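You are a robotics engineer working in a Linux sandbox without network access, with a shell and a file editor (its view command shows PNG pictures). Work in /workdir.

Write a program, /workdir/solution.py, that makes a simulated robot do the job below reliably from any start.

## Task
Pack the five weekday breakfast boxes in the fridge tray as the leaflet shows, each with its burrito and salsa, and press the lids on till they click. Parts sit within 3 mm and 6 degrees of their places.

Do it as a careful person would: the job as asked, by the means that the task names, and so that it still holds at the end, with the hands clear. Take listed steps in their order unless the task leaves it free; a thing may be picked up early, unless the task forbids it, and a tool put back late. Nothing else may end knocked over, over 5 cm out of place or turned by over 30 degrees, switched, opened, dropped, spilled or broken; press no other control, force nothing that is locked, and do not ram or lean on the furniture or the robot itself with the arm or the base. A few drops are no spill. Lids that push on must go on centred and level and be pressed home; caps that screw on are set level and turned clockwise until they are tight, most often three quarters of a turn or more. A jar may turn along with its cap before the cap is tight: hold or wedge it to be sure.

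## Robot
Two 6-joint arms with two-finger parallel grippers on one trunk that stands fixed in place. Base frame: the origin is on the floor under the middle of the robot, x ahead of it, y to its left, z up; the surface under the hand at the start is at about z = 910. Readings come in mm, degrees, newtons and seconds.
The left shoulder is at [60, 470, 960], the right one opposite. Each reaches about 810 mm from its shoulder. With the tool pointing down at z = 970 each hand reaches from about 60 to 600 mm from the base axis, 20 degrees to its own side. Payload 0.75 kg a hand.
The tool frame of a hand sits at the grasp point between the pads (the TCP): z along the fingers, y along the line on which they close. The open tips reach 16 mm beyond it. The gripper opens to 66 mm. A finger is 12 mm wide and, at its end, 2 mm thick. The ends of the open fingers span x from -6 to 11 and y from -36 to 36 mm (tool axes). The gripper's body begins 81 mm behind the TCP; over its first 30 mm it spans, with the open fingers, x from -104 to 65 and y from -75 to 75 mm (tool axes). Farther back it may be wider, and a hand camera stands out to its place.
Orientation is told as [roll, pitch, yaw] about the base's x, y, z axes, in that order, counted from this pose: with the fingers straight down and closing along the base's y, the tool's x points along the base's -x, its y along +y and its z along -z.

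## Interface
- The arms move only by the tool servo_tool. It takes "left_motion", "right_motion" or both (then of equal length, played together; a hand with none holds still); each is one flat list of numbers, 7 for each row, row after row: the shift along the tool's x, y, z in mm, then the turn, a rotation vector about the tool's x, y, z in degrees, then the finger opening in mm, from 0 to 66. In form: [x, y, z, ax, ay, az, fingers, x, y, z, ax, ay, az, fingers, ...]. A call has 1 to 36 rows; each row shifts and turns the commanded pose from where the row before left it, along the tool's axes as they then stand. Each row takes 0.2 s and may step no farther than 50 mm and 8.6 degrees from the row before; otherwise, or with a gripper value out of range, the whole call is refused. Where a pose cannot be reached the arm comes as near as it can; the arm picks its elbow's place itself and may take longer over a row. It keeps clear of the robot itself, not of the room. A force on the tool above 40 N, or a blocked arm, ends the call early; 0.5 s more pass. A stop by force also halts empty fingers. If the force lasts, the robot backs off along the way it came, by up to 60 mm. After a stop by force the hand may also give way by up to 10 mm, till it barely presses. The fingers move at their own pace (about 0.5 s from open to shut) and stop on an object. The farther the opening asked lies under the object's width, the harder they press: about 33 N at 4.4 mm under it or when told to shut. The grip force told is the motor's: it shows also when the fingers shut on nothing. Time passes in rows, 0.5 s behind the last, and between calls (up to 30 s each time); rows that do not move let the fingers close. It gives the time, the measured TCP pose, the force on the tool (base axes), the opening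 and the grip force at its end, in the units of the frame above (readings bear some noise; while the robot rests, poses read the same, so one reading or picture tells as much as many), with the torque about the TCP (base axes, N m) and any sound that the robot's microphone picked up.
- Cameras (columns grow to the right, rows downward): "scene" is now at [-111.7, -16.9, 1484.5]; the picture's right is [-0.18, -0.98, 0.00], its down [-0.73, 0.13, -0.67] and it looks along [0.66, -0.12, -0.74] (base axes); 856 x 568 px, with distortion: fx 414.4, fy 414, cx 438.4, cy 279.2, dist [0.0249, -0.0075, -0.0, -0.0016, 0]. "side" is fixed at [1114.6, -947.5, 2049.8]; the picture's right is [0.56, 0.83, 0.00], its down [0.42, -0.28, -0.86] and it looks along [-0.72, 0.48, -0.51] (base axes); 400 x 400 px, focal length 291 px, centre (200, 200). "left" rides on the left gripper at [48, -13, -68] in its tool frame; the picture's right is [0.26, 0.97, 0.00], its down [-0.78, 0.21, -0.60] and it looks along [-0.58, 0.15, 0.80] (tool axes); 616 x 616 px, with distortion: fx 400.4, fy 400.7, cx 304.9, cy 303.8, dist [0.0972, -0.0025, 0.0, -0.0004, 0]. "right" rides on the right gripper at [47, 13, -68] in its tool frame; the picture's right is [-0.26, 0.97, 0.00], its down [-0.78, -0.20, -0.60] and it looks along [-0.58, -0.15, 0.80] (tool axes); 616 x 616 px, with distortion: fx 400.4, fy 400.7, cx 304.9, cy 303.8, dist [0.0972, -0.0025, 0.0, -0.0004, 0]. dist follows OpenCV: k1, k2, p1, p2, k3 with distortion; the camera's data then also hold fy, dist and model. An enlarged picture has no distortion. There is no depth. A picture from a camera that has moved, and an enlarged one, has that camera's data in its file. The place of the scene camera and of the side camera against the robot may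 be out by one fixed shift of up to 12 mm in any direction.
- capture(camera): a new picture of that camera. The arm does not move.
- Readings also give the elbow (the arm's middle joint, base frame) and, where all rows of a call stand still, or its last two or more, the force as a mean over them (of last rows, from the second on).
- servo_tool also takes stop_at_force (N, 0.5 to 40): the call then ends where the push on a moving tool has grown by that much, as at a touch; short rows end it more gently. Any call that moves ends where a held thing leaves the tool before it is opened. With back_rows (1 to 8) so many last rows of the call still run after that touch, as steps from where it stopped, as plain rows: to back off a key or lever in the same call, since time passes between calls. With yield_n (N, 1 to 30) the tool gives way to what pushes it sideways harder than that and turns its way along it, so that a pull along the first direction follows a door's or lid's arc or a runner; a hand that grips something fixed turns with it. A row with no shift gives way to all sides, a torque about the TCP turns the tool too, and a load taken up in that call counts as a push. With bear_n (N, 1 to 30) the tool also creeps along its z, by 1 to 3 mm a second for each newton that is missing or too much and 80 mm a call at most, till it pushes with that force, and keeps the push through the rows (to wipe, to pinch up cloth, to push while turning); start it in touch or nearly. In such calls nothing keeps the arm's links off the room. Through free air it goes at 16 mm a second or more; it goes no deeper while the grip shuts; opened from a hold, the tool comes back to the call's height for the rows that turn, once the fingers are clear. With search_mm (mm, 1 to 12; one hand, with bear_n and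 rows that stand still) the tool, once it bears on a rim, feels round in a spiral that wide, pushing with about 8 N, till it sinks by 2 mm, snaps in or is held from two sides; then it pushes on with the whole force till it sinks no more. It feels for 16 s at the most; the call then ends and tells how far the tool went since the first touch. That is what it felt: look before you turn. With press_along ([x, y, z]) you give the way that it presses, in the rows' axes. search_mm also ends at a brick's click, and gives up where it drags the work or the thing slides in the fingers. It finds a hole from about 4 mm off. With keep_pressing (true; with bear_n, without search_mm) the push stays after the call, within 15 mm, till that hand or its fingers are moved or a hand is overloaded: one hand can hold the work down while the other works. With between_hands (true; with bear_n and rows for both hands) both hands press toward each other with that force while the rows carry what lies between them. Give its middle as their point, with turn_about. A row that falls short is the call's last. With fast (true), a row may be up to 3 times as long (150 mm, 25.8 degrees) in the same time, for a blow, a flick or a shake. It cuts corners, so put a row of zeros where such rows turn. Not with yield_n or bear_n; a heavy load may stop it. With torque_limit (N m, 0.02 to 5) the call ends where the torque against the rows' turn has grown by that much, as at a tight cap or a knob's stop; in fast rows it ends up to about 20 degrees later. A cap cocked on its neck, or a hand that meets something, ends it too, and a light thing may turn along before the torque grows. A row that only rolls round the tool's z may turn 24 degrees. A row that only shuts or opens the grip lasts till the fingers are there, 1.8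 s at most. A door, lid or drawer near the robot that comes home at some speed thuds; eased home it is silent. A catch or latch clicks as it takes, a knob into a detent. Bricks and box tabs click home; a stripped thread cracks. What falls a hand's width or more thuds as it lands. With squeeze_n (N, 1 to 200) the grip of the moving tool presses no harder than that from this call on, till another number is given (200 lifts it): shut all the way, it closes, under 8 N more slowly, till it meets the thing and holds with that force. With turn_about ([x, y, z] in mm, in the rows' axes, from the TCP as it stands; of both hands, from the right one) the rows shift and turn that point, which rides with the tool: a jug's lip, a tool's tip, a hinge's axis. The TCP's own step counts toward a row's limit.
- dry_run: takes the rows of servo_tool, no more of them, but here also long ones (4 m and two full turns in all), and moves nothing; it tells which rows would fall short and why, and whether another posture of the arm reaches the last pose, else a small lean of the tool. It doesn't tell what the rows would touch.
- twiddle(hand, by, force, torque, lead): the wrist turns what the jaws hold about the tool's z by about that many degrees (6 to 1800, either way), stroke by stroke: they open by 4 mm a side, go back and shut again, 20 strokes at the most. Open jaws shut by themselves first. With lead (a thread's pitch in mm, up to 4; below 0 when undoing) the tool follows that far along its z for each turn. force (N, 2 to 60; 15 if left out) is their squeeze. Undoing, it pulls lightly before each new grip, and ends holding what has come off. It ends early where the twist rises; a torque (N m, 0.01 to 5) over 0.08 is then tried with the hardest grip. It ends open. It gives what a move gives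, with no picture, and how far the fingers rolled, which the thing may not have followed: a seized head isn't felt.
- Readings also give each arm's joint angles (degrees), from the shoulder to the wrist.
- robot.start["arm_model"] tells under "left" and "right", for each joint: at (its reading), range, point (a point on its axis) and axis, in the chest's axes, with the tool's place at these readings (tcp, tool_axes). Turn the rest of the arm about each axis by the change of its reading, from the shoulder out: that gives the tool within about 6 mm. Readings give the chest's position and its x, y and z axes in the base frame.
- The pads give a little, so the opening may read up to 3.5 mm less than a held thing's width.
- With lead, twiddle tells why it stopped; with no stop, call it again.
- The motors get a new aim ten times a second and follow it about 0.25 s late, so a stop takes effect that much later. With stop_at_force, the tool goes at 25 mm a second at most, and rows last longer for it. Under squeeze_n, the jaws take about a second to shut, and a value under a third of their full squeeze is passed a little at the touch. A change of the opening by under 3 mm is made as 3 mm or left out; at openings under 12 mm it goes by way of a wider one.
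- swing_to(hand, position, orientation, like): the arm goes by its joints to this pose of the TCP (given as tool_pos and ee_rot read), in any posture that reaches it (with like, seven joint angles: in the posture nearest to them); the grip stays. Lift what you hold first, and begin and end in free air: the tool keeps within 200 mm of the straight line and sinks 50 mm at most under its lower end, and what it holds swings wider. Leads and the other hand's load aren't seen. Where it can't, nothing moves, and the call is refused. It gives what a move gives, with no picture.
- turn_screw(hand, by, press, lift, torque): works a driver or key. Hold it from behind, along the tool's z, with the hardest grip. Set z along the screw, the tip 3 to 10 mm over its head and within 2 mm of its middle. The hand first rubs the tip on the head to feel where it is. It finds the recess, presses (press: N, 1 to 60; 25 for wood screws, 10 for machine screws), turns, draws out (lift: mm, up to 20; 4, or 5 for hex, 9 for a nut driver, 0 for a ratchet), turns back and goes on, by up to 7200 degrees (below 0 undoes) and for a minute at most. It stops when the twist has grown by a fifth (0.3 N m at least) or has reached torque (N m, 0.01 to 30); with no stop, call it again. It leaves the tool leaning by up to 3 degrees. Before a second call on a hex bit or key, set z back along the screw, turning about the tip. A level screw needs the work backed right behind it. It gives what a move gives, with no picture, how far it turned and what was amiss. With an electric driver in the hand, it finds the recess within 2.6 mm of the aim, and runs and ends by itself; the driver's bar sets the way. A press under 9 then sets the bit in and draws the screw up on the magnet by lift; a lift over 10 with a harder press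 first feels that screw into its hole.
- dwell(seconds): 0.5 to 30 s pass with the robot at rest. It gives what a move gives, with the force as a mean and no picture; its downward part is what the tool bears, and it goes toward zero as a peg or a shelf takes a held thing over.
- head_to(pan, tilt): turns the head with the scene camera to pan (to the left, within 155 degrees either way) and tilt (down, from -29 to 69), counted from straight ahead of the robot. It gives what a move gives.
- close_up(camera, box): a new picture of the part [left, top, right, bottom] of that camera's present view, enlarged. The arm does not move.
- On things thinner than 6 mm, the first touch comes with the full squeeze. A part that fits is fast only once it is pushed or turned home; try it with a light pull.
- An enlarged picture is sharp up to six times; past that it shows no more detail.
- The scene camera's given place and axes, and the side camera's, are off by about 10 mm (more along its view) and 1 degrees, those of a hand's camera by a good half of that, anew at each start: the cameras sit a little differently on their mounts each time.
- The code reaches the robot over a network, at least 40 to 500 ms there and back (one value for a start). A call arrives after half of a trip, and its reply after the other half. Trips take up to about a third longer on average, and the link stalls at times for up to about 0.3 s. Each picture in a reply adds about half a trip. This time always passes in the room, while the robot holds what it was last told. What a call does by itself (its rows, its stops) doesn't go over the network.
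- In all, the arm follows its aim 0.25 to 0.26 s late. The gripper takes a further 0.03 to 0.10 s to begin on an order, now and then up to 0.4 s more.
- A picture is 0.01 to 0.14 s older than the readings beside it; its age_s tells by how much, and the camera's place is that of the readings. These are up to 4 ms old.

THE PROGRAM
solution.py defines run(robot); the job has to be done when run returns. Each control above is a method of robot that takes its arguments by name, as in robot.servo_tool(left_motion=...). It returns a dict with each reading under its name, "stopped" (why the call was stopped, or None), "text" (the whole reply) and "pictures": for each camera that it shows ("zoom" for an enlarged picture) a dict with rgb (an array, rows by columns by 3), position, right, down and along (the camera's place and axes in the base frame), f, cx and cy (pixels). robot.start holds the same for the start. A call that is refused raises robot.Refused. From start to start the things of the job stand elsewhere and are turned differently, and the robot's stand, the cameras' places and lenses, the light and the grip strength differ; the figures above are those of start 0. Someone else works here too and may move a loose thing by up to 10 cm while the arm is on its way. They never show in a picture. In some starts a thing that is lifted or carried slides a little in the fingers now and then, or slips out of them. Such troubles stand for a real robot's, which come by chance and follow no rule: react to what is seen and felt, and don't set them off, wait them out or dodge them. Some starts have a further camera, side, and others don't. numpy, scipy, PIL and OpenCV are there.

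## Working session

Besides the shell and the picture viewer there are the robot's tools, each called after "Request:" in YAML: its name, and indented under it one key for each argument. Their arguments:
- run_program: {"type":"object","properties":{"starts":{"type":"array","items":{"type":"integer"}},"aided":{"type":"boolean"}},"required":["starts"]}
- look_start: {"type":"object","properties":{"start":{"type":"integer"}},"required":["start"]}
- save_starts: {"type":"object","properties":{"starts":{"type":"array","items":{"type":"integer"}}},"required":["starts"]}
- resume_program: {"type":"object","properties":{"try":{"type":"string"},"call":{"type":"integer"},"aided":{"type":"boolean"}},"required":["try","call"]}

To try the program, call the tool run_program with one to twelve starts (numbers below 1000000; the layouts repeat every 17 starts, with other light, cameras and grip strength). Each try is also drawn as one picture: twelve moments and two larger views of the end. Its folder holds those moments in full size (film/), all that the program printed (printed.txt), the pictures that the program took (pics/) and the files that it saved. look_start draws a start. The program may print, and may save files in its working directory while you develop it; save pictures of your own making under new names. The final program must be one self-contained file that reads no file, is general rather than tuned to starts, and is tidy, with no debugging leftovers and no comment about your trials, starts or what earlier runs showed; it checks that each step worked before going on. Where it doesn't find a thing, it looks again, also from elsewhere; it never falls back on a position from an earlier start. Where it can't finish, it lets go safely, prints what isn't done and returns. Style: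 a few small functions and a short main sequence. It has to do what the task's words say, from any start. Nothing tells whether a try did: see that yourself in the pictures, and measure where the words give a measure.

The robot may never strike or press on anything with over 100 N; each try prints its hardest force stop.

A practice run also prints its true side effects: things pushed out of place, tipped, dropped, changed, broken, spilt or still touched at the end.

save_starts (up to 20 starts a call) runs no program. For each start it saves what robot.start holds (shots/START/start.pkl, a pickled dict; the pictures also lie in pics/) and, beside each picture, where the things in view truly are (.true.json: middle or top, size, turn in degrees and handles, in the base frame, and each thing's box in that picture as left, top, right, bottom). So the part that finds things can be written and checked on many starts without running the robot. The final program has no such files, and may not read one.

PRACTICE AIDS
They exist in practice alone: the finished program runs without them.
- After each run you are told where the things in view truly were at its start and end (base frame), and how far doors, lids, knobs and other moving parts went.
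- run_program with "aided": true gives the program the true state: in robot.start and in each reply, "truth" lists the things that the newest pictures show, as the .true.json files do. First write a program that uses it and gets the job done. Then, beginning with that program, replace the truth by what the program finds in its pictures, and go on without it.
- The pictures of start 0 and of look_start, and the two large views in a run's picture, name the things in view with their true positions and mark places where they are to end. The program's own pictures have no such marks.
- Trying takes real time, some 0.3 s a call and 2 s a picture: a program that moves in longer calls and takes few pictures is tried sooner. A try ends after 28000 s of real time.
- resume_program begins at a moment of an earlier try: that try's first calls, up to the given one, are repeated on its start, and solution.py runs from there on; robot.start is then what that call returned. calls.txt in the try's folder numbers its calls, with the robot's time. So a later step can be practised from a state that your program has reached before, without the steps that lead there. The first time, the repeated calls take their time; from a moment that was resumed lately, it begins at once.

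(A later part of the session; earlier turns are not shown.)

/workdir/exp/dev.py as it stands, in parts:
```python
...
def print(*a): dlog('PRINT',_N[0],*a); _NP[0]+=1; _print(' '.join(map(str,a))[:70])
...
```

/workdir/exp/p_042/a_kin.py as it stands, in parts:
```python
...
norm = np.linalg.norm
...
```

```bash
cd /workdir; cat > /tmp/sc.py <<'EOF'
import numpy as np
# tray; boxes; burritos; cups (x,y,yaw), copied from the reply
D={212:((551,37,-90),[(558,209,-90),(560,122,-90),(560,36,-90),(560,-49,-90),(562,-134,-89)],[(583,209,-90,'r'),(586,-49,-90,'g'),(583,37,-89,'r'),(585,122,-90,'g'),(588,-134,-89,'r')],[(503,123),(501,208),(503,36),(504,-48),(505,-135)]),
213:((558,-86,-90),[(566,86,-90),(567,-1,-90),(566,-88,-90),(567,-172,-90),(567,-258,-90)],[(591,86,-90,'r'),(592,-172,-90,'g'),(592,-88,-89,'r'),(591,0,-90,'g'),(592,-259,-91,'r')],[(509,-1),(509,86),(511,-86),(509,-173),(510,-257)]),
214:((547,-74,-90),[(556,99,-90),(555,12,-90),(555,-75,-90),(554,-160,-90),(555,-246,-91)],[(581,98,-90,'r'),(580,-159,-90,'g'),(580,-74,-90,'r'),(581,13,-90,'g'),(580,-246,-90,'r')],[(499,12),(498,98),(498,-74),(498,-160),(499,-245)]),
215:((546,-74,-90),[(556,97,-90),(556,12,-90),(555,-74,-90),(555,-160,-90),(556,-246,-90)],[(580,-247,-91,'r'),(580,-160,-90,'g'),(582,97,-90,'r'),(582,11,-90,'g'),(582,-74,-90,'r')],[(499,12),(500,98),(499,-73),(497,-160),(499,-246)]),
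216:((546,40,-89),[(553,212,-89),(553,126,-89),(555,42,-89),(556,-47,-89),(557,-132,-89)],[(577,214,-89,'r'),(582,-46,-89,'g'),(580,43,-88,'r'),(579,126,-89,'g'),(583,-131,-89,'r')],[(497,125),(496,211),(498,40),(500,-47),(500,-132)]),
218:((546,-74,-90),[(556,99,-90),(556,13,-90),(555,-73,-90),(555,-160,-90),(553,-246,-91)],[(581,98,-91,'r'),(581,-160,-90,'g'),(580,-74,-90,'r'),(581,12,-91,'g'),(578,-245,-90,'r')],[(499,13),(499,99),(498,-73),(497,-159),(497,-245)]),
219:((556,-82,-90),[(563,90,-90),(566,4,-89),(564,-82,-90),(565,-168,-89),(565,-253,-90)],[(589,90,-90,'r'),(590,-167,-90,'g'),(590,-82,-90,'r'),(591,4,-89,'g'),(591,-253,-90,'r')],[(508,3),(507,91),(507,-83),(508,-168),(509,-254)]),
220:((547,-74,-90),[(556,97,-90),(556,14,-90),(554,-74,-90),(555,-159,-90),(555,-245,-90)],[(581,97,-91,'r'),(581,-159,-90,'g'),(580,-74,-90,'r'),(581,12,-90,'g'),(579,-244,-90,'r')],[(499,13),(499,98),(498,-74),(499,-158),(497,-246)]),
221:((547,-74,-90),[(555,100,-90),(557,13,-89),(554,-74,-91),(555,-159,-90),(556,-246,-90)],[(581,99,-90,'r'),(581,-159,-90,'g'),(579,-74,-90,'r'),(583,13,-90,'g'),(582,-245,-90,'r')],[(500,13),(498,99),(498,-73),(499,-159),(499,-245)]),
222:((547,26,-90),[(556,198,-90),(555,113,-90),(557,25,-90),(555,-59,-90),(555,-145,-90)],[(581,198,-90,'r'),(581,-59,-89,'g'),(581,25,-90,'r'),(581,113,-90,'g'),(580,-146,-89,'r')],[(499,112),(499,198),(499,26),(498,-59),(499,-145)]),
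223:((548,-85,-89),[(555,86,-90),(558,2,-90),(558,-84,-89),(559,-171,-89),(559,-258,-90)],[(581,86,-90,'r'),(583,-171,-89,'g'),(583,-84,-89,'r'),(583,2,-89,'g'),(583,-258,-89,'r')],[(500,0),(498,84),(501,-85),(502,-172),(503,-258)])}
def R(a): a=np.radians(a); return np.array([[np.cos(a),-np.sin(a)],[np.sin(a),np.cos(a)]])
for s,(t,B,U,C) in D.items():
    S=lambda L:sorted(L,key=lambda p:-p[1]); inorder=B==S(B); B,U,C=map(S,(B,U,C))
    P=np.array([p[:2] for p in B+U+C],float); best=None
    for a in np.arange(-.5,.51,.1):   # the tray's turn is told in whole degrees
        G=np.array([np.array(t[:2])+R(t[2]+90+a)@[8.3+dx,(2-d)*86] for dx in (0,25.5,-56.5) for d in range(5)])
        e=np.linalg.norm(P-G,axis=1)
        if best is None or (e**2).sum()<(best**2).sum(): best=e
    rel=[np.linalg.norm(np.array(p[:2])-(np.array(b[:2])+R(b[2]+90)@[dx,0])) for L,dx in ((U,25.5),(C,-56.5)) for p,b in zip(L,B)]
    print(s,inorder,''.join(u[3] for u in U),'vs tray: box %.1f bur %.1f cup %.1f'%tuple(best.reshape(3,5).max(1)),'| vs box: bur %.1f cup %.1f'%(max(rel[:5]),max(rel[5:])),'| yaw',max(abs(p[2]-t[2]) for p in B+U))
EOF
python3 /tmp/sc.py; ls runs/042_start217 runs/042_start217/film; ls runs/042_start217/pics | wc -l; tail -30 runs/042_start217/calls.txt | cut -c1-150
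```

```text
212 True rgrgr vs tray: box 1.8 bur 1.8 cup 1.5 | vs box: bur 2.7 cup 1.1 | yaw 1
213 True rgrgr vs tray: box 2.0 bur 2.1 cup 1.3 | vs box: bur 1.8 cup 2.5 | yaw 1
214 True rgrgr vs tray: box 1.1 bur 1.2 cup 1.1 | vs box: bur 1.1 cup 1.8 | yaw 1
215 True rgrgr vs tray: box 2.6 bur 2.2 cup 2.1 | vs box: bur 1.8 cup 1.5 | yaw 1
216 True rgrgr vs tray: box 2.0 bur 2.5 cup 1.0 | vs box: bur 2.2 cup 1.1 | yaw 1
218 True rgrgr vs tray: box 1.5 bur 1.8 cup 0.9 | vs box: bur 1.5 cup 1.8 | yaw 1
219 True rgrgr vs tray: box 2.0 bur 1.5 cup 1.2 | vs box: bur 0.7 cup 1.5 | yaw 1
220 True rgrgr vs tray: box 2.1 bur 2.4 cup 1.9 | vs box: bur 2.1 cup 1.8 | yaw 1
221 True rgrgr vs tray: box 2.0 bur 2.4 cup 1.6 | vs box: bur 1.1 cup 1.1 | yaw 1
222 True rgrgr vs tray: box 2.0 bur 1.1 cup 1.1 | vs box: bur 1.5 cup 1.8 | yaw 1
223 True rgrgr vs tray: box 2.8 bur 2.2 cup 2.5 | vs box: bur 1.6 cup 2.5 | yaw 1
runs/042_start217:
calls.txt
film
film.png
pics
printed.txt
solution.py

runs/042_start217/film:
00_0s.png
01_54s.png
02_109s.png
03_165s.png
04_246s.png
05_354s.png
06_543s.png
07_747s.png
08_931s.png
09_1088s.png
10_1343s.png
11_1517s.png
270
572 1450.7 s servo_tool
573 1452.4 s servo_tool
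574 1454.7 s servo_tool
575 1456.4 s servo_tool
576 1458.3 s servo_tool
577 1461.2 s servo_tool
578 1461.6 s capture
579 1468.0 s servo_tool
580 1468.4 s capture
581 1470.5 s servo_tool
582 1473.0 s servo_tool
583 1474.8 s servo_tool
584 1476.5 s servo_tool
585 1478.4 s servo_tool
586 1479.8 s servo_tool
587 1482.5 s servo_tool
588 1485.2 s servo_tool
589 1486.4 s swing_to
590 1490.0 s servo_tool
591 1492.5 s servo_tool
592 1494.4 s servo_tool
593 1496.8 s servo_tool
594 1498.7 s servo_tool
595 1501.2 s servo_tool
596 1503.1 s servo_tool
597 1505.8 s servo_tool
598 1508.5 s servo_tool
599 1511.5 s servo_tool
600 1511.9 s capture
601 1517.3 s servo_tool
```

View /workdir/runs/042_start217/film.png

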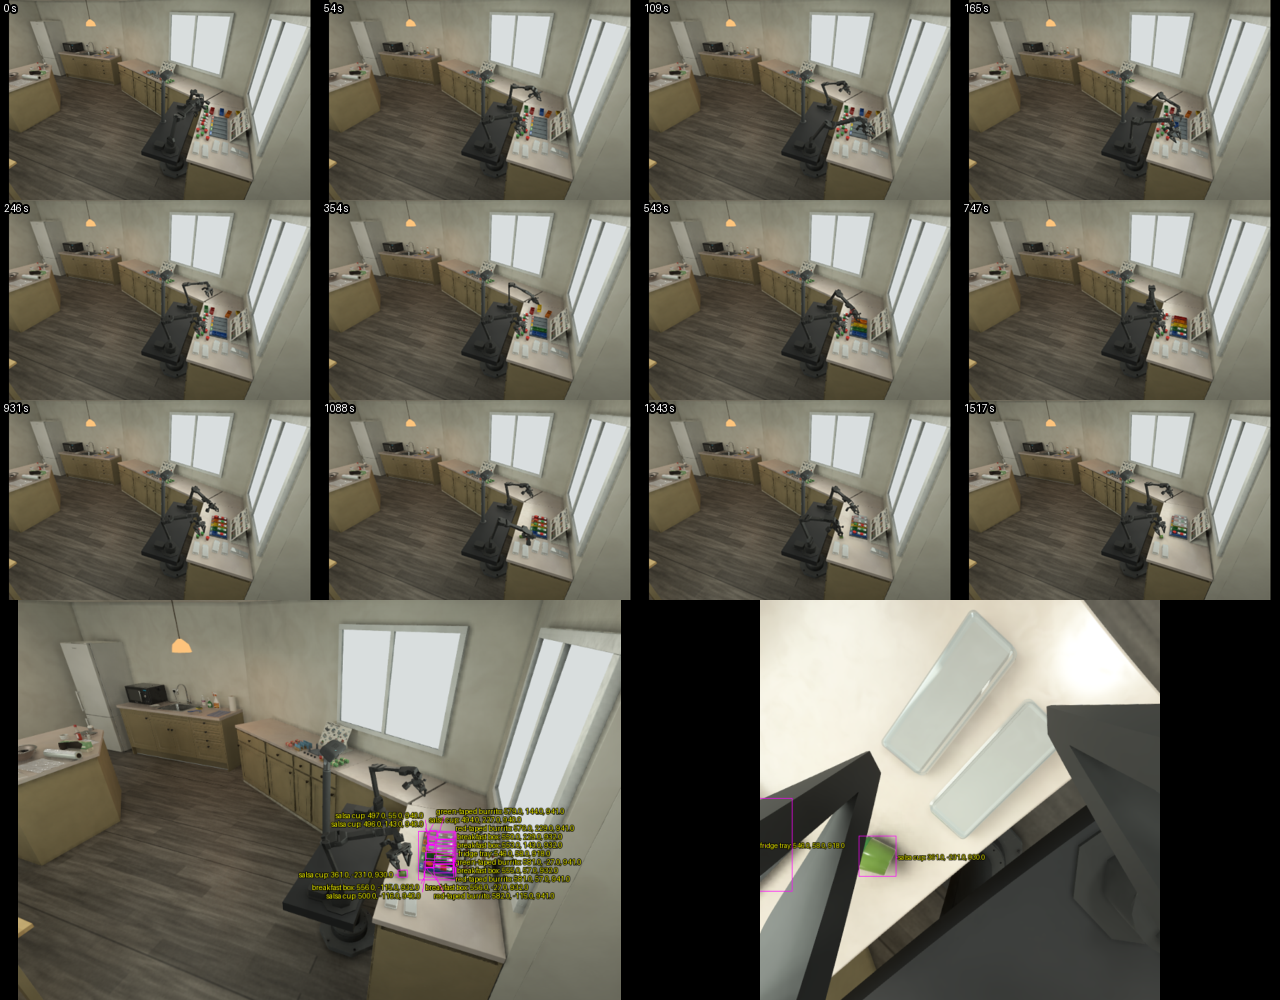

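```bash
cd /workdir; ls runs/042_start217/pics | grep png | tail -50 | tr '\n' ' '; cat exp/pp.py; cat p/h_look.py; cat runs/042_start217/printed.txt; grep -n "" runs/042_start217/calls.txt | grep -v "servo_tool$\|capture$\|dwell$\|swing_to$" | cut -c1-200
```

```text
395_left.png 398_left.png 402_left.png 411_left.png 414_left.png 419_left.png 421_left.png 424_left.png 429_left.png 434_right.png 440_right.png 442_right.png 445_right.png 450_right.png 454_right.png 460_right.png 469_right.png 473_right.png 479_right.png 481_right.png 484_right.png 491_right.png 494_right.png 499_right.png 502_right.png 504_right.png 509_right.png 513_left.png 515_left.png 521_left.png 523_left.png 546_right.png 554_right.png 556_right.png 560_right.png 565_right.png 569_left.png 571_left.png 576_left.png 578_left.png 601_right.png 609_right.png 612_right.png 617_right.png 623_right.png 627_left.png 629_left.png 636_left.png 638_left.png 659_left.png import sys,glob,cv2,numpy as np
run=sys.argv[1]; ims=[]; S=int(sys.argv[2])
for n in sys.argv[3:]:
    f=glob.glob(f'/workdir/runs/{run}/pics/{int(n):03d}_*.png')[0]; im=cv2.resize(cv2.imread(f),(S,S),interpolation=cv2.INTER_AREA); cv2.putText(im,n,(5,22),0,.7,(0,255,255),2); ims.append(im)
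n=min(len(ims),1640//S)
while len(ims)%n: ims.append(ims[0]*0)
cv2.imwrite('/workdir/v/a.png',np.vstack([np.hstack(ims[i:i+n]) for i in range(0,len(ims),n)]))
# ---------------------------------------------------------------- looking round

# Where each camera goes to look down on the counter: x, y on the hand's own side, z, yaw and tilt.
SURVEY = [(480, 70, 1190, -20, 40), (330, 40, 1200, -35, 30), (320, 280, 1250, -10, 30), (500, 330, 1270, 10, 38),
          (640, 380, 1260, 15, 49), (520, 520, 1270, 30, 38), (330, 500, 1250, 35, 28), (650, 480, 1190, -25, 54),
          (450, 430, 1220, -60, 30), (530, 240, 1240, -50, 40), (360, 150, 1200, -80, 28), (300, 380, 1200, -50, 25)]


def vantage(hand, x, y, z, yaw, tilt):
    """The tool's pose that puts its camera at x, y, z."""
    R = attitude(yaw, tilt)
    return pose([x, y, z] - R @ MOUNT[hand][:3, 3], R)


def look_from(arm, x, y, z, yaw, tilt):
    s = SIDE[arm.hand]
    arm.opening = OPEN
    arm.travel(vantage(arm.hand, x, s * y, z, s * yaw, tilt))
    return arm.look()


def park(arm):
    """Takes the hand to its own side, out of the other's way."""
    s = SIDE[arm.hand]
    if s * arm.pose()[1, 3] < 380 or arm.pose()[2, 3] < 1100:
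        arm.travel(vantage(arm.hand, 380, s * 440, 1230, -np.sign(arm.q[5]) * s * 30, 25))


def take_turn(arms, hand):
    for other in arms.values():
        if other.hand != hand:
            park(other)
    with suppress(Trouble):               # letting go under load shifts the commanded pose unannounced
        arms[hand].swing(arms[hand].command(arms[hand].q))
    return arms[hand]


def inspect(arm, T, height=230):
    """Looks down on a place from about this height, with as little a turn of the arm as will do."""
    world, hand = arm.world, arm.hand
    yaw, tilt, back = np.meshgrid(np.arange(-180, 180, 10), np.arange(15, 56, 5), np.arange(0, 161, 40))
    R = attitude(yaw.ravel(), tilt.ravel())
    toward = (shoulder(hand) - T[:3, 3]) * [1, 1, 0]
    eye = T[:3, 3] + [0, 0, height] + back.reshape(-1, 1) * toward / norm(toward)
    tools = pose(eye - R @ MOUNT[hand][:3, 3], R)
    seen = apply(inv(tools @ MOUNT[hand]), T[None, :3, 3])[:, 0]
    astray = norm(seen[:, :2] / seen[:, 2:] - [0, .2], axis=1)
    cost = strain(world, hand, tools) + 12 * astray + back.ravel() / 30
    cost += abs(world.aim(hand, tools) - arm.q).max(1) / 25
    cost[room_distance(world, apply(tools, arm.points())).min(1) < 12] = np.inf
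    arm.travel(tools[cost.argmin()])
    if arm.opening < OPEN:
        arm.fingers(OPEN)
    return arm.look()


def survey(arms, wanted):
    """Looks round with both hands until the wanted parts are found; False if some stay missing."""
    for views in (SURVEY[:7], SURVEY[7:]):
        for hand in SIDE:
            for view in views:
                if all(part.base is not None for part in wanted):
                    return True
                look_from(take_turn(arms, hand), *view)
    return all(part.base is not None for part in wanted)


def seek(arms, part):
    """Looks for a part from several sides where it was last, and then everywhere."""
    for aside, height in ((0, 290), (70, 220), (-70, 220)):
        if part.base is None and part.last is not None:
            arm = take_turn(arms, 'left' if part.last[1, 3] > 0 else 'right')
            inspect(arm, pose([0, aside, 0]) @ part.last, height)
    return survey(arms, [part])


Trying again: stopped in row 7 (right hand): the held thing left the tool; the commanded pose is now the measured one
Not done: THU cup, THU lid, FRI lid
```

```bash
cd /workdir; cat p/e_find.py
```

```text
# ---------------------------------------------------------------- finding parts

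HUE_RANGE = {'red': (-12, 13), 'orange': (14, 34), 'yellow': (37, 62), 'green': (80, 150), 'blue': (211, 232)}
# The coloured patch of each kind: half length, half width and the height at which to look for it.
PATCH = {'tray': (10.6, 29, 15), 'box': (83, 29, 18), 'burrito': (BAND, 21, 33), 'cup': (18, 18, 38),
         'lid': (86, 32, 14)}
LEANING = {'box': (4, 4), 'burrito': (1, 6), 'cup': (1, 1), 'lid': (3, 3)}     # roll and pitch on other things
# How a fallen part comes to lie in or on a box: x, z and pitch in the box's frame.
LODGED = {'burrito': [(25.5, 2.5, 0), (-7, 16, 18), (-22, 17, 18)], 'cup': [(-56.5, 2.5, 0)], 'lid': [(0, 30, 0)]}
# How a cup comes to lie on the counter, on other things or between two boxes: height, tilt and yaws.
TIPPED = [(20, 83, range(0, 360, 30)), (50, 83, range(0, 360, 30)), (51, 44, (90, -90))]
CELL = 2.0
COUNTER = (255, 870)


def corners(kind):
    length, width, height = SIZE[kind]
    return np.array([(x, y, z) for x in (length, -length) for y in (width, -width) for z in (0, height)])


def colour_map(view, hue):
    angle, saturation, value = cv2.split(cv2.cvtColor(view.rgb, cv2.COLOR_RGB2HSV))
    if hue == 'clear':
        blueness = 8 * (view.rgb[..., 2] - view.rgb[..., 0]) / (view.rgb.mean(2) + 15)
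        return np.where(saturation < .35, blueness, np.median(blueness[saturation < .35]))
    if hue == 'milky':
        dimmest = np.log(view.rgb.min(2) + 15)
        return np.minimum(dimmest, np.percentile(dimmest, 70) - .3)
    low, high = HUE_RANGE[hue]
    return ((saturation - .33) / .12).clip(0, 1) * ((angle - low) % 360 < high - low) * (value > 20)


def patches(world, view, kind, hue, mask):
    """Where a patch of this kind and hue stands out in a plan view of the picture, best first."""
    length, width, height = np.add(PATCH[kind], [0, 0, 45 * (hue == 'milky')])
    camera, n = world.camera(view), 321
    axis = camera[:3, 2]
    centre = camera[:3, 3] + axis * (camera[2, 3] - TABLE - height) / max(-axis[2], .7)
    steps = (np.arange(n) - n // 2) * CELL
    grid = np.stack(np.broadcast_arrays(centre[0] + steps, centre[1] + steps[:, None], TABLE + height), -1)
    uv = view.project(apply(inv(camera), grid))
    seen = sample(mask, uv, cv2.INTER_NEAREST).astype(np.float32)
    plan = np.dstack([sample(colour_map(view, hue), uv) * seen, seen])
    if hue != 'clear' and plan[..., 0].sum() * CELL ** 2 < length * width:
        return []
    best, yaws = np.zeros((n, n), np.float32), np.zeros((n, n))
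    for yaw in [0] if kind == 'cup' else range(0, 180, 5):
        M = cv2.getRotationMatrix2D((n // 2, n // 2), yaw, 1)
        turned = cv2.warpAffine(plan, M, (n, n))
        sizes = [tuple(2 * round((half + rim) / CELL) + 1 for half in (length, width)) for rim in (-1, 3, 11)]
        inner, gap, outer = [cv2.boxFilter(turned, -1, size, normalize=False) for size in sizes]
        ring, share = outer - gap, inner[..., 1] / np.prod(sizes[0])
        score = (inner[..., 0] / (inner[..., 1] + 10) - ring[..., 0] / (ring[..., 1] + 10)) * share ** .5
        score = cv2.warpAffine(score * (share > .5), M, (n, n), flags=cv2.WARP_INVERSE_MAP | cv2.INTER_LINEAR)
        yaws[score > best], best = yaw, np.maximum(score, best)
    found, best = [], best * (grid[..., 0] > COUNTER[0])
    while best.max() > .3 and len(found) < 6:
        at = np.unravel_index(best.argmax(), best.shape)
        found.append(pose([*grid[at][:2], TABLE], turn(2, yaws[at])))
        local = abs(apply(inv(found[-1]), grid))
        best[(local[..., 0] < length + 15) & (local[..., 1] < width + 15)] = 0
    return found


def tray_guesses(world, view, mask):
    """Tray poses from pairs of day labels."""
    labels = [(day, T[:3, 3]) for day, hue in enumerate(LEAFLET['box'])
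              for T in patches(world, view, 'tray', hue, mask)[:2]]
    for first, a in labels:
        for second, b in labels:
            if second > first and abs(norm(a - b) / (second - first) / PITCH - 1) < .1:
                R = turn(2, np.degrees(np.arctan2(*(a - b)[1::-1])) - 90)
                middle = [np.mean(LABELS), (2 - (first + second) / 2) * PITCH, 0]
                yield pose((a + b) / 2 - R @ middle, R), resting(4, 4)


def foil(view, fit):
    """How much both ends of a supposed burrito look like crinkled foil."""
    x, y = np.meshgrid(np.arange(25, 44, 1.5), np.arange(-13, 14, 1.5))
    scores = []
    for s in (1, -1):
        uv = view.project(apply(fit.T, np.stack([s * x, y, 21 + np.sqrt(21 ** 2 - y * y)], -1)))
        if view.shows(uv.reshape(-1, 2)).mean() > .9:
            rgb = sample(view.rgb, uv)
            grey = rgb.min(2) > .6 * rgb.max(2)
            scores.append((abs(np.diff(np.log(rgb.mean(2) + 15), axis=1)) * grey[:, 1:]).mean())
    return min(scores, default=0)


def saturation(view, fit):
    """How strongly coloured the inside of a supposed lid is: in the main, and in its most coloured parts."""
    uv = view.project(apply(fit.T, hull_points('lid') * [.8, .6, 0] + [0, 0, 14]))
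    rgb = sample(view.rgb, uv[None, view.shows(uv)])[0] + 5
    return np.percentile(1 - rgb.min(1) / rgb.max(1), (50, 85))


def merit(view, part, fit):
    """How well a fit shows this part; zero if it does not."""
    if fit.match < .72 or fit.share < (.25 if part.kind == 'tray' else .55):
        return 0
    if part.kind == 'burrito':
        return fit.match + 5 * foil(view, fit)
    if part.kind == 'lid' and (saturation(view, fit) > (.3, .55)).any():
        return 0
    if part.kind in ('box', 'lid'):
        divider = fit.edges[:, 9:].min(1) > 0
        sides = [fit.good[(fit.edges[:, axis] == s) & ~divider] for axis in (6, 7) for s in (1, -1)]
        shown = [side.mean() for side in sides if len(side) >= 6]
        if len(shown) < 3 or min(shown) < .4 or (part.kind == 'box' and fit.good[divider].sum() < 7):
            return 0
    return fit.good.sum()


def taken(world, part, T, within):
    """Whether another part of this kind stands so near to T."""
    return any(other is not part and other.kind == part.kind and norm((world.pose(other) - T)[:2, 3]) < within
               for other in world.standing())


def adopt(world, view, part, guesses):
    """Takes the best of some guessed poses as the part's, if the picture bears it out and no like part is there."""
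    best = (0,)
    for T, doubt in guesses:
        world.put(part, T, doubt)
        fit = world.fit(view, part)
        best = max(best, (merit(view, part, fit) / (1 + fit.strain / 100), T, doubt, fit), key=lambda entry: entry[0])
    part.base = None
    if best[0]:
        world.put(part, best[1], best[2] + resting(100, 30))
        world.absorb(view, part, best[3])
        if taken(world, part, world.pose(part), 25):
            part.base = None


def slid(world, view, T, start, end):
    """The place T of a patch that was sought at one height, if it truly lies at another."""
    eye = world.camera(view)[:3, 3]
    return pose((eye - T[:3, 3]) * [1, 1, 0] * (end - start) / (eye[2] - TABLE - start)) @ T


def part_guesses(world, view, part, T):
    """Poses for a patch at T, with their doubts: on the counter, or, if it has fallen there, on other things."""
    kind, level = part.kind, PATCH[part.kind][2]
    for height, yaw in product((0, 7, 15, 26, 37, 48), {'box': (0, 180), 'burrito': (0, 90)}.get(kind, (0,))):
        guess = slid(world, view, T, level, level + height) @ pose([0, 0, height], turn(2, yaw))
        tops = [world.pose(other)[2, 3] + SIZE[other.kind][2] - TABLE for other in beneath(world, kind, guess, -2.5)]
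        if height == 0:
            yield guess, resting(4, 4)
        elif height < max(tops, default=0) + 5:
            yield guess, np.array([4, 4, 4, *LEANING[kind], 4])
    for height, tilt, yaws in TIPPED if kind == 'cup' and part.last is not None else ():
        middle = slid(world, view, T, level, height)[:3, 3] + [0, 0, height]
        if bool(beneath(world, kind, pose(middle), 0)) == (height > 30) and room_distance(world, middle[None]) > 0:
            for R in turn(2, np.array(yaws)) @ turn(1, tilt):
                yield pose(middle, R) @ pose([0, 0, -20]), np.array([6, 6, height / 25, 1, 1, 12])


def lodged_guesses(world, view, part):
    """Poses in which a part may have come to rest on the tray, near where it fell."""
    for box, (x, z, pitch) in product(world.standing(), LODGED.get(part.kind, [])):
        T = world.pose(box) @ pose([x, 0, z], turn(1, pitch))
        if box.kind == 'box' and norm((T - part.last)[:2, 3]) < 150 and not taken(world, part, T, 60):
            yield T, np.array([6, 4, 1 + z / 8, 1 + z / 15, 1 + z / 5, 4])
    if part.kind == 'box' and world.tray.base is not None:
        yield seats(world, 'box', LEAFLET['box'].index(part.hue))[0], resting(3, 2)
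    if part.kind != 'lid':
        return
    for T in patches(world, view, 'lid', 'milky', unexplained(world, view, 'lid', 'milky')):
        for height in (22, 35, 48) if world.tray in beneath(world, 'lid', T, -10) else ():
            yield slid(world, view, T, 59, height + 14) @ pose([0, 0, height]), np.array([8, 8, 5, 5, 6, 5])


def unexplained(world, view, kind, hue):
    """A mask of the picture without the known things that look like this part."""
    mask = view.free.copy()
    for other in world.known():
        if other.hand not in (None, view.hand):
            continue
        T = world.relative(view, other)
        if other.hue == hue or other.hand or kind == 'tray' or hue == 'clear' or other.kind == kind == 'lid':
            view.hide(mask, apply(T, corners(other.kind)), 0)
        elif other is world.tray and hue in HUE_RANGE:
            y = (2 - LEAFLET['box'].index(hue)) * PITCH
            view.hide(mask, apply(T, np.array(list(product(LABELS, (y - 29, y + 29), [15])))), 2)
    return mask


def discover(world, view):
    """Looks in a picture for the parts whose place is unknown."""
    if world.tray.base is None:
        adopt(world, view, world.tray, tray_guesses(world, view, unexplained(world, view, 'tray', None)))
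    for part in world.parts[1:]:
        if part.base is None and part.last is not None:
            adopt(world, view, part, list(lodged_guesses(world, view, part)))
    for kind, hue in dict.fromkeys((part.kind, part.hue) for part in world.parts[1:] if part.base is None):
        if kind == 'lid' and world.tray.base is None:         # its empty pockets look like lids
            continue
        for T in patches(world, view, kind, hue, unexplained(world, view, kind, hue)):
            missing = [p for p in world.parts if (p.kind, p.hue) == (kind, hue) and p.base is None]
            if missing:
                adopt(world, view, missing[0], list(part_guesses(world, view, missing[0], T)))


def track(world, view, part, leeway=None):
    """Updates a part from a picture, allowing for a move by leeway; gives the fit, None if too little shows."""
    uv = view.project(apply(world.relative(view, part), corners(part.kind)))
    if (uv.max(0) < 0).any() or (uv.min(0) > 616).any():
        return None
    fit = world.fit(view, part)
    if fit.seen < 20:
        return None
    if fit.match < .8 and leeway is not None:
        before = world.P.copy()
        world.loosen(part, leeway)
        moved = world.fit(view, part)
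        if moved.match > max(.78, fit.match + .15) and moved.share > (.15 if part.hand else .4):
            fit = moved
        else:
            world.P = before
    if fit.match > (.75 if part.hand else .6):
        world.absorb(view, part, fit)
    elif fit.match < .4 and fit.share > .6 and leeway is not None and not part.hand:
        world.lose(part, world.pose(part))
    return fit


def observe(world, view):
    """Updates the world from one picture, and gives the fits of the standing parts that it shows."""
    world.arrive(view)
    if np.trace(world.spread(view, None)[:3, :3]) > .3:
        fit = world.fit(view, None)
        if fit.match > .85:
            world.absorb(view, None, fit)
    view.hide_fingers(world.relative(view, None))
    fits = {part: track(world, view, part, resting(6, 4) if part.day is None and part is not world.tray else None)
            for part in world.standing() if part.day is None or part.kind == 'box'}
    discover(world, view)
    return {part: fit for part, fit in fits.items() if fit and fit.match > .6}
```

```bash
cd /workdir; python3 exp/pp.py 042_start217 400 445 450 454 460 469 473 479 481 484 491 546 601; python3 exp/pp.py 042_start217 400 445 450 454 460 469 473 479 481 484 491 546 601
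```

```text
(no output)
```

View /workdir/v/a.png

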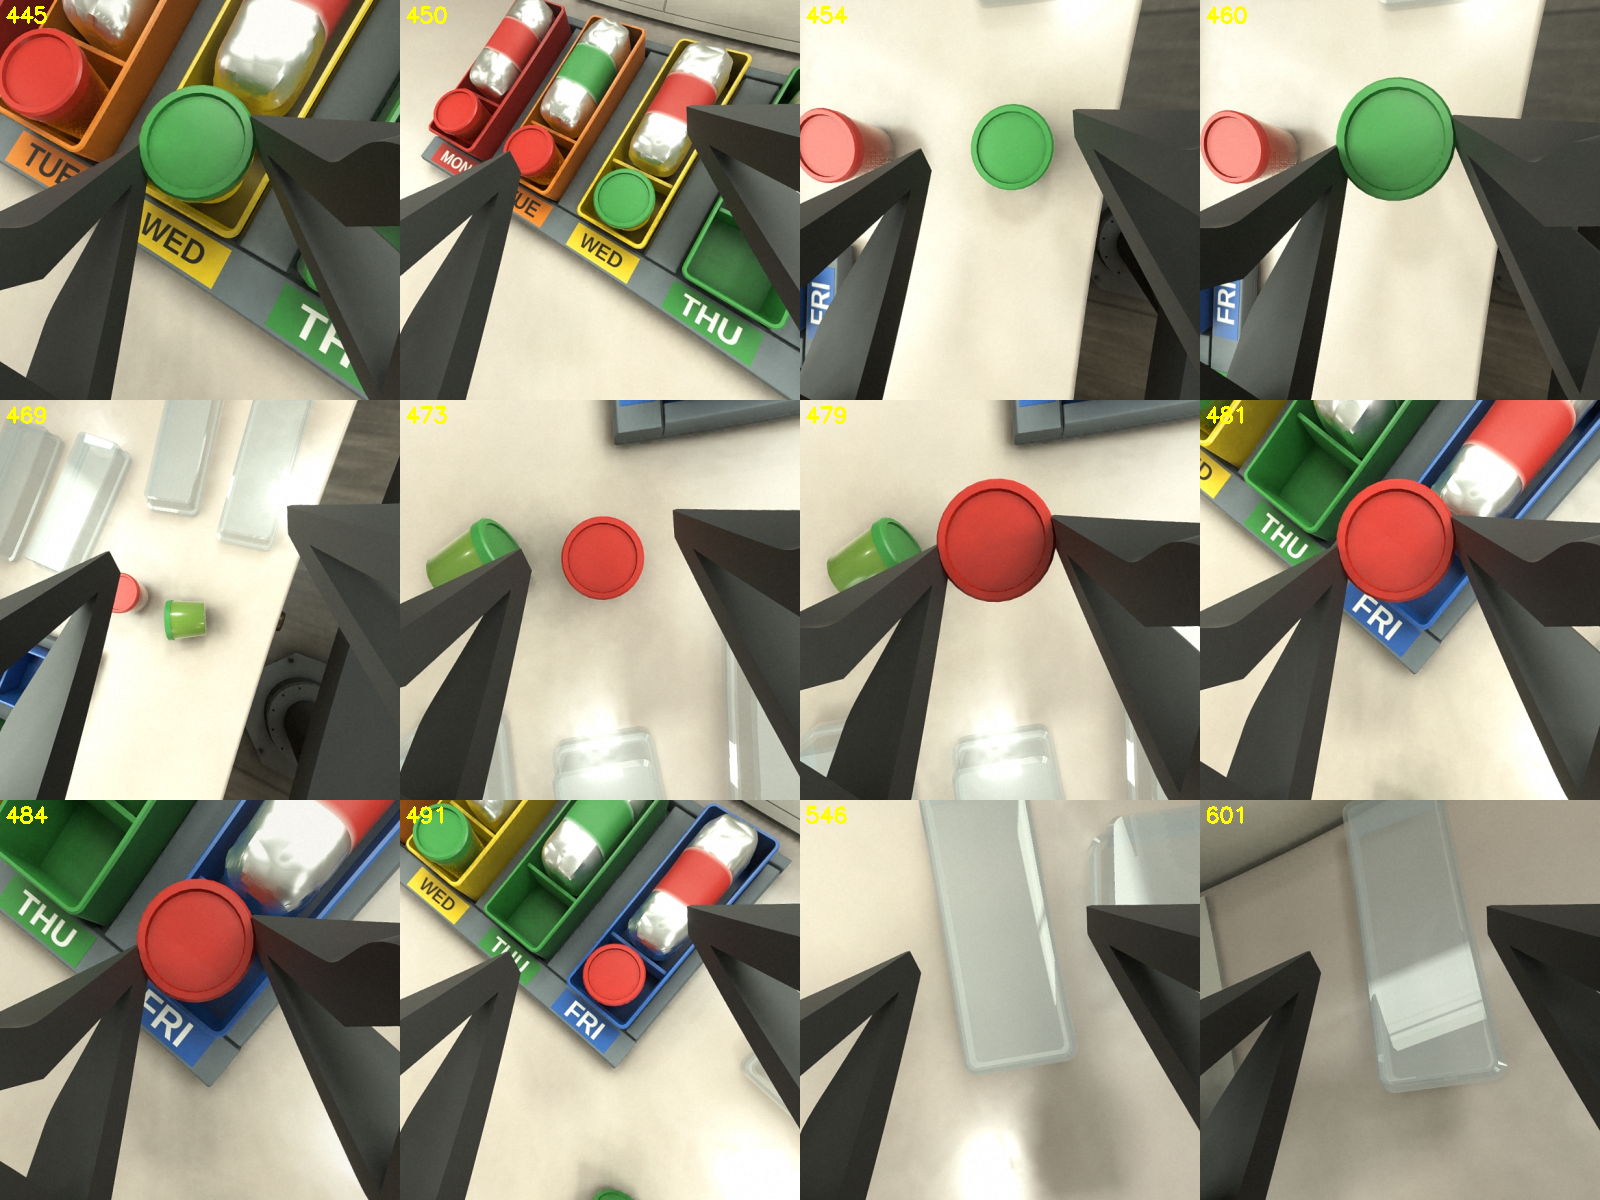

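```bash
cd /workdir; python3 - <<'EOF'
import cv2,glob,numpy as np
ims=[]
for s in range(212,224):
    f=sorted(glob.glob(f'runs/042_start{s}/film/*.png'))[-1]; im=cv2.imread(f); first=cv2.imread(sorted(glob.glob(f'runs/042_start{s}/film/*.png'))[8])
    hsv=cv2.cvtColor(first,cv2.COLOR_BGR2HSV); m=((hsv[...,1]>170)&(hsv[...,2]>60)&((hsv[...,0]>100)|(hsv[...,0]<5))).astype(np.float32)
    b=cv2.GaussianBlur(m,(0,0),14); y,x=np.unravel_index(b.argmax(),b.shape); r=55
    c=cv2.copyMakeBorder(im,r,r,r,r,0)[y:y+2*r,x:x+2*r]; c=cv2.resize(c,(400,400),interpolation=cv2.INTER_CUBIC); cv2.putText(c,str(s),(5,22),0,.7,(0,255,255),2); ims.append(c)
print(im.shape)
cv2.imwrite('v/a.png',np.vstack([np.hstack(ims[i:i+4]) for i in range(0,12,4)]))
EOF
```

```text
(400, 640, 3)
```

View /workdir/v/a.png

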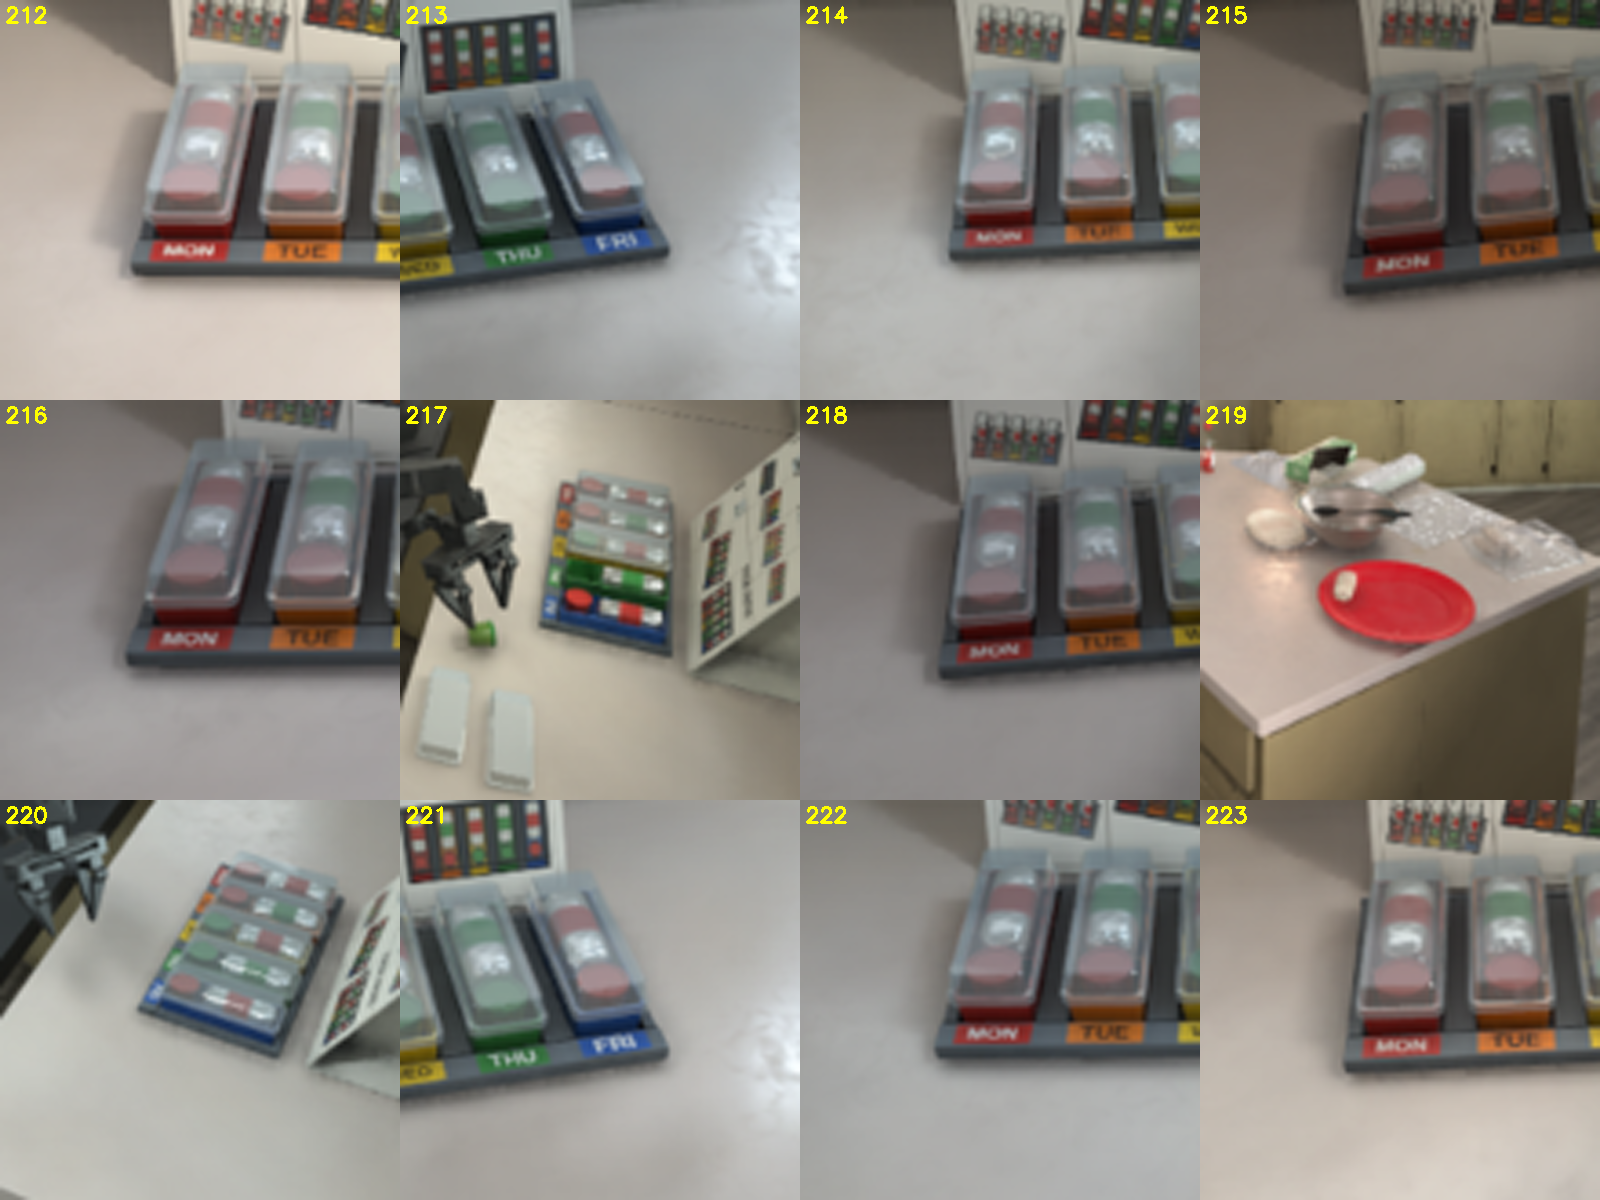

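```bash
cd /workdir; python3 - <<'EOF'
import cv2,glob,numpy as np
ims=[]
for s in [212,213,214,215,216,218,219,220,221,222,223]:
    F=sorted(glob.glob(f'runs/042_start{s}/film/*.png')); im=cv2.imread(F[-1]); first=cv2.imread(F[8]); zero=cv2.imread(F[0])
    hsv=cv2.cvtColor(first,cv2.COLOR_BGR2HSV); m=((hsv[...,1]>150)&(hsv[...,2]>50)&(abs(first.astype(int)-zero).max(2)>40)).astype(np.float32)
    b=cv2.GaussianBlur(m,(0,0),45); y,x=np.unravel_index(b.argmax(),b.shape); r=105 if s not in (219,220) else 70
    c=cv2.copyMakeBorder(im,r,r,r,r,0)[y+r-int(r*.6):y+r+int(r*.6),x:x+2*r]; c=cv2.resize(c,(540,324),interpolation=cv2.INTER_CUBIC); cv2.putText(c,str(s),(5,22),0,.7,(0,255,255),2); ims.append(c)
ims.append(ims[0]*0)
cv2.imwrite('v/a.png',np.vstack([np.hstack(ims[i:i+3]) for i in range(0,12,3)]))
EOF
```

```text
(no output)
```

View /workdir/v/a.png

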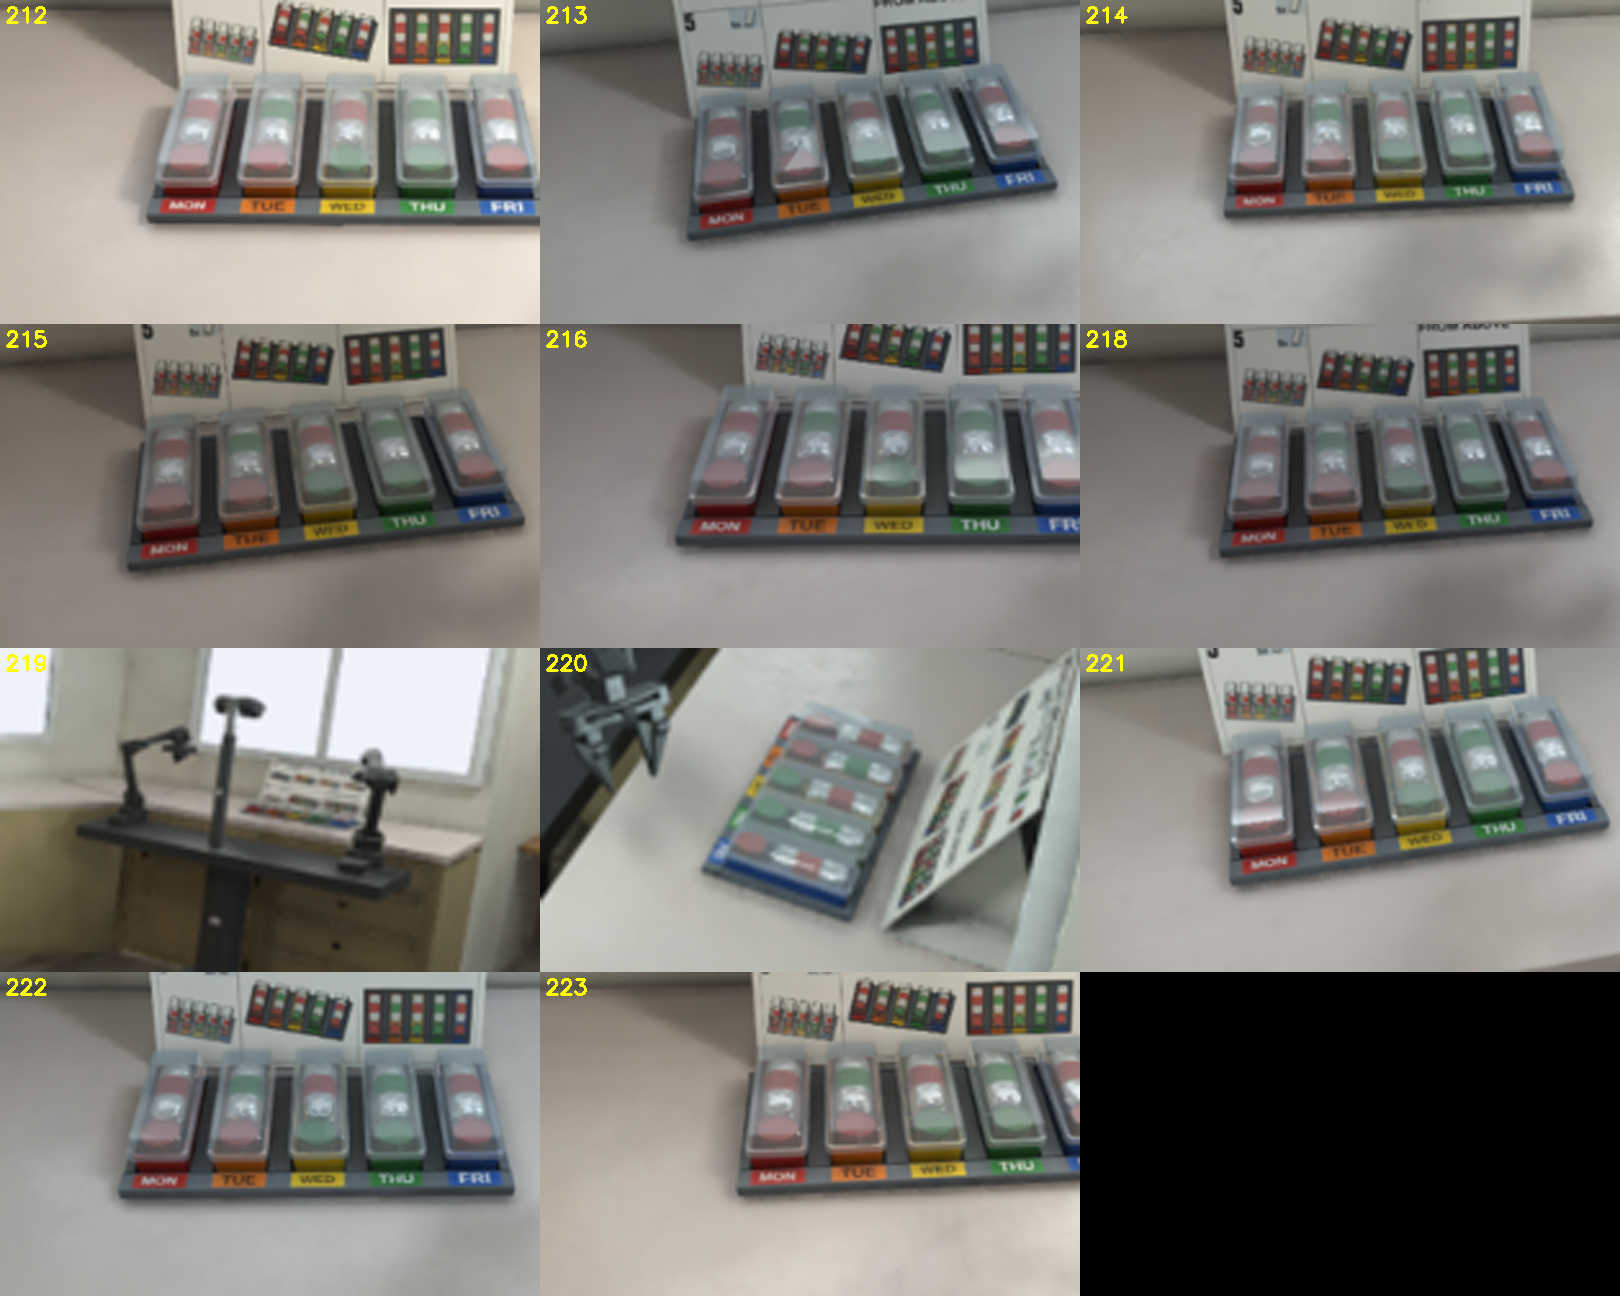

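```bash
cd /workdir; python3 - <<'EOF'
import cv2,glob,numpy as np
a=cv2.imread('runs/042_start219/film.png')[600:]
P=sorted(glob.glob('runs/042_start219/pics/*.png'),key=lambda f:int(f.split('/')[-1].split('_')[0]))[-4:]
b=np.hstack([cv2.resize(cv2.imread(f),(320,320)) for f in P]); cv2.imwrite('v/b.png',np.vstack([a,b])); print(P)
EOF
ls runs/042_start215/pics | grep png | sort -n | tr '\n' ' ' | sed 's/.png//g; s/_left/l/g; s/_right/r/g'
```

```text
['runs/042_start219/pics/786_right.png', 'runs/042_start219/pics/792_right.png', 'runs/042_start219/pics/796_right.png', 'runs/042_start219/pics/820_right.png']
000l 000r 000_scene 002l 005r 009l 013l 017l 021l 025l 029l 033l 037r 041r 045r 049r 053r 057r 061r 065l 075l 079l 085l 095l 101r 108r 114r 117r 131r 134r 142r 144r 147r 153r 158l 164l 166l 168l 174l 180r 186r 191r 194r 207r 212l 219l 223l 227l 245l 249l 257l 261l 264l 275l 279l 286l 288l 291l 300l 304r 313r 315r 319r 324r 327r 330r 334l 339l 342l 346l 354l 357l 364l 366l 369l 391l 395r 400r 403r 406r 409r 420r 423r 429r 432r 443r 446r 455r 457r 459r 465r 469l 477l 479l 484l 489l 493r 503r 505r 507r 516r 519r 527r 529r 541r 544r 552r 554r 567r 570r 577r 579r 591r 594r 599r 602r 614r 617r 623r 625r 638r 641r 646r 648r 651r 656r 659r 669r 672r 676r 692r 695r 701r 704r 708r 714r 717r 722r 724r 726r 732r 735r 742r 744r 748r 762r 765r 774r 776r 778r 786r 790r 795r 798r 802r 809r 812r 817r 824r 828l 830l 835l 837l 860r 862r 869r 872r 891r 893r 899r 901r 922r 924r 929r 931r 948r 950r 958r 960r 979r 
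```

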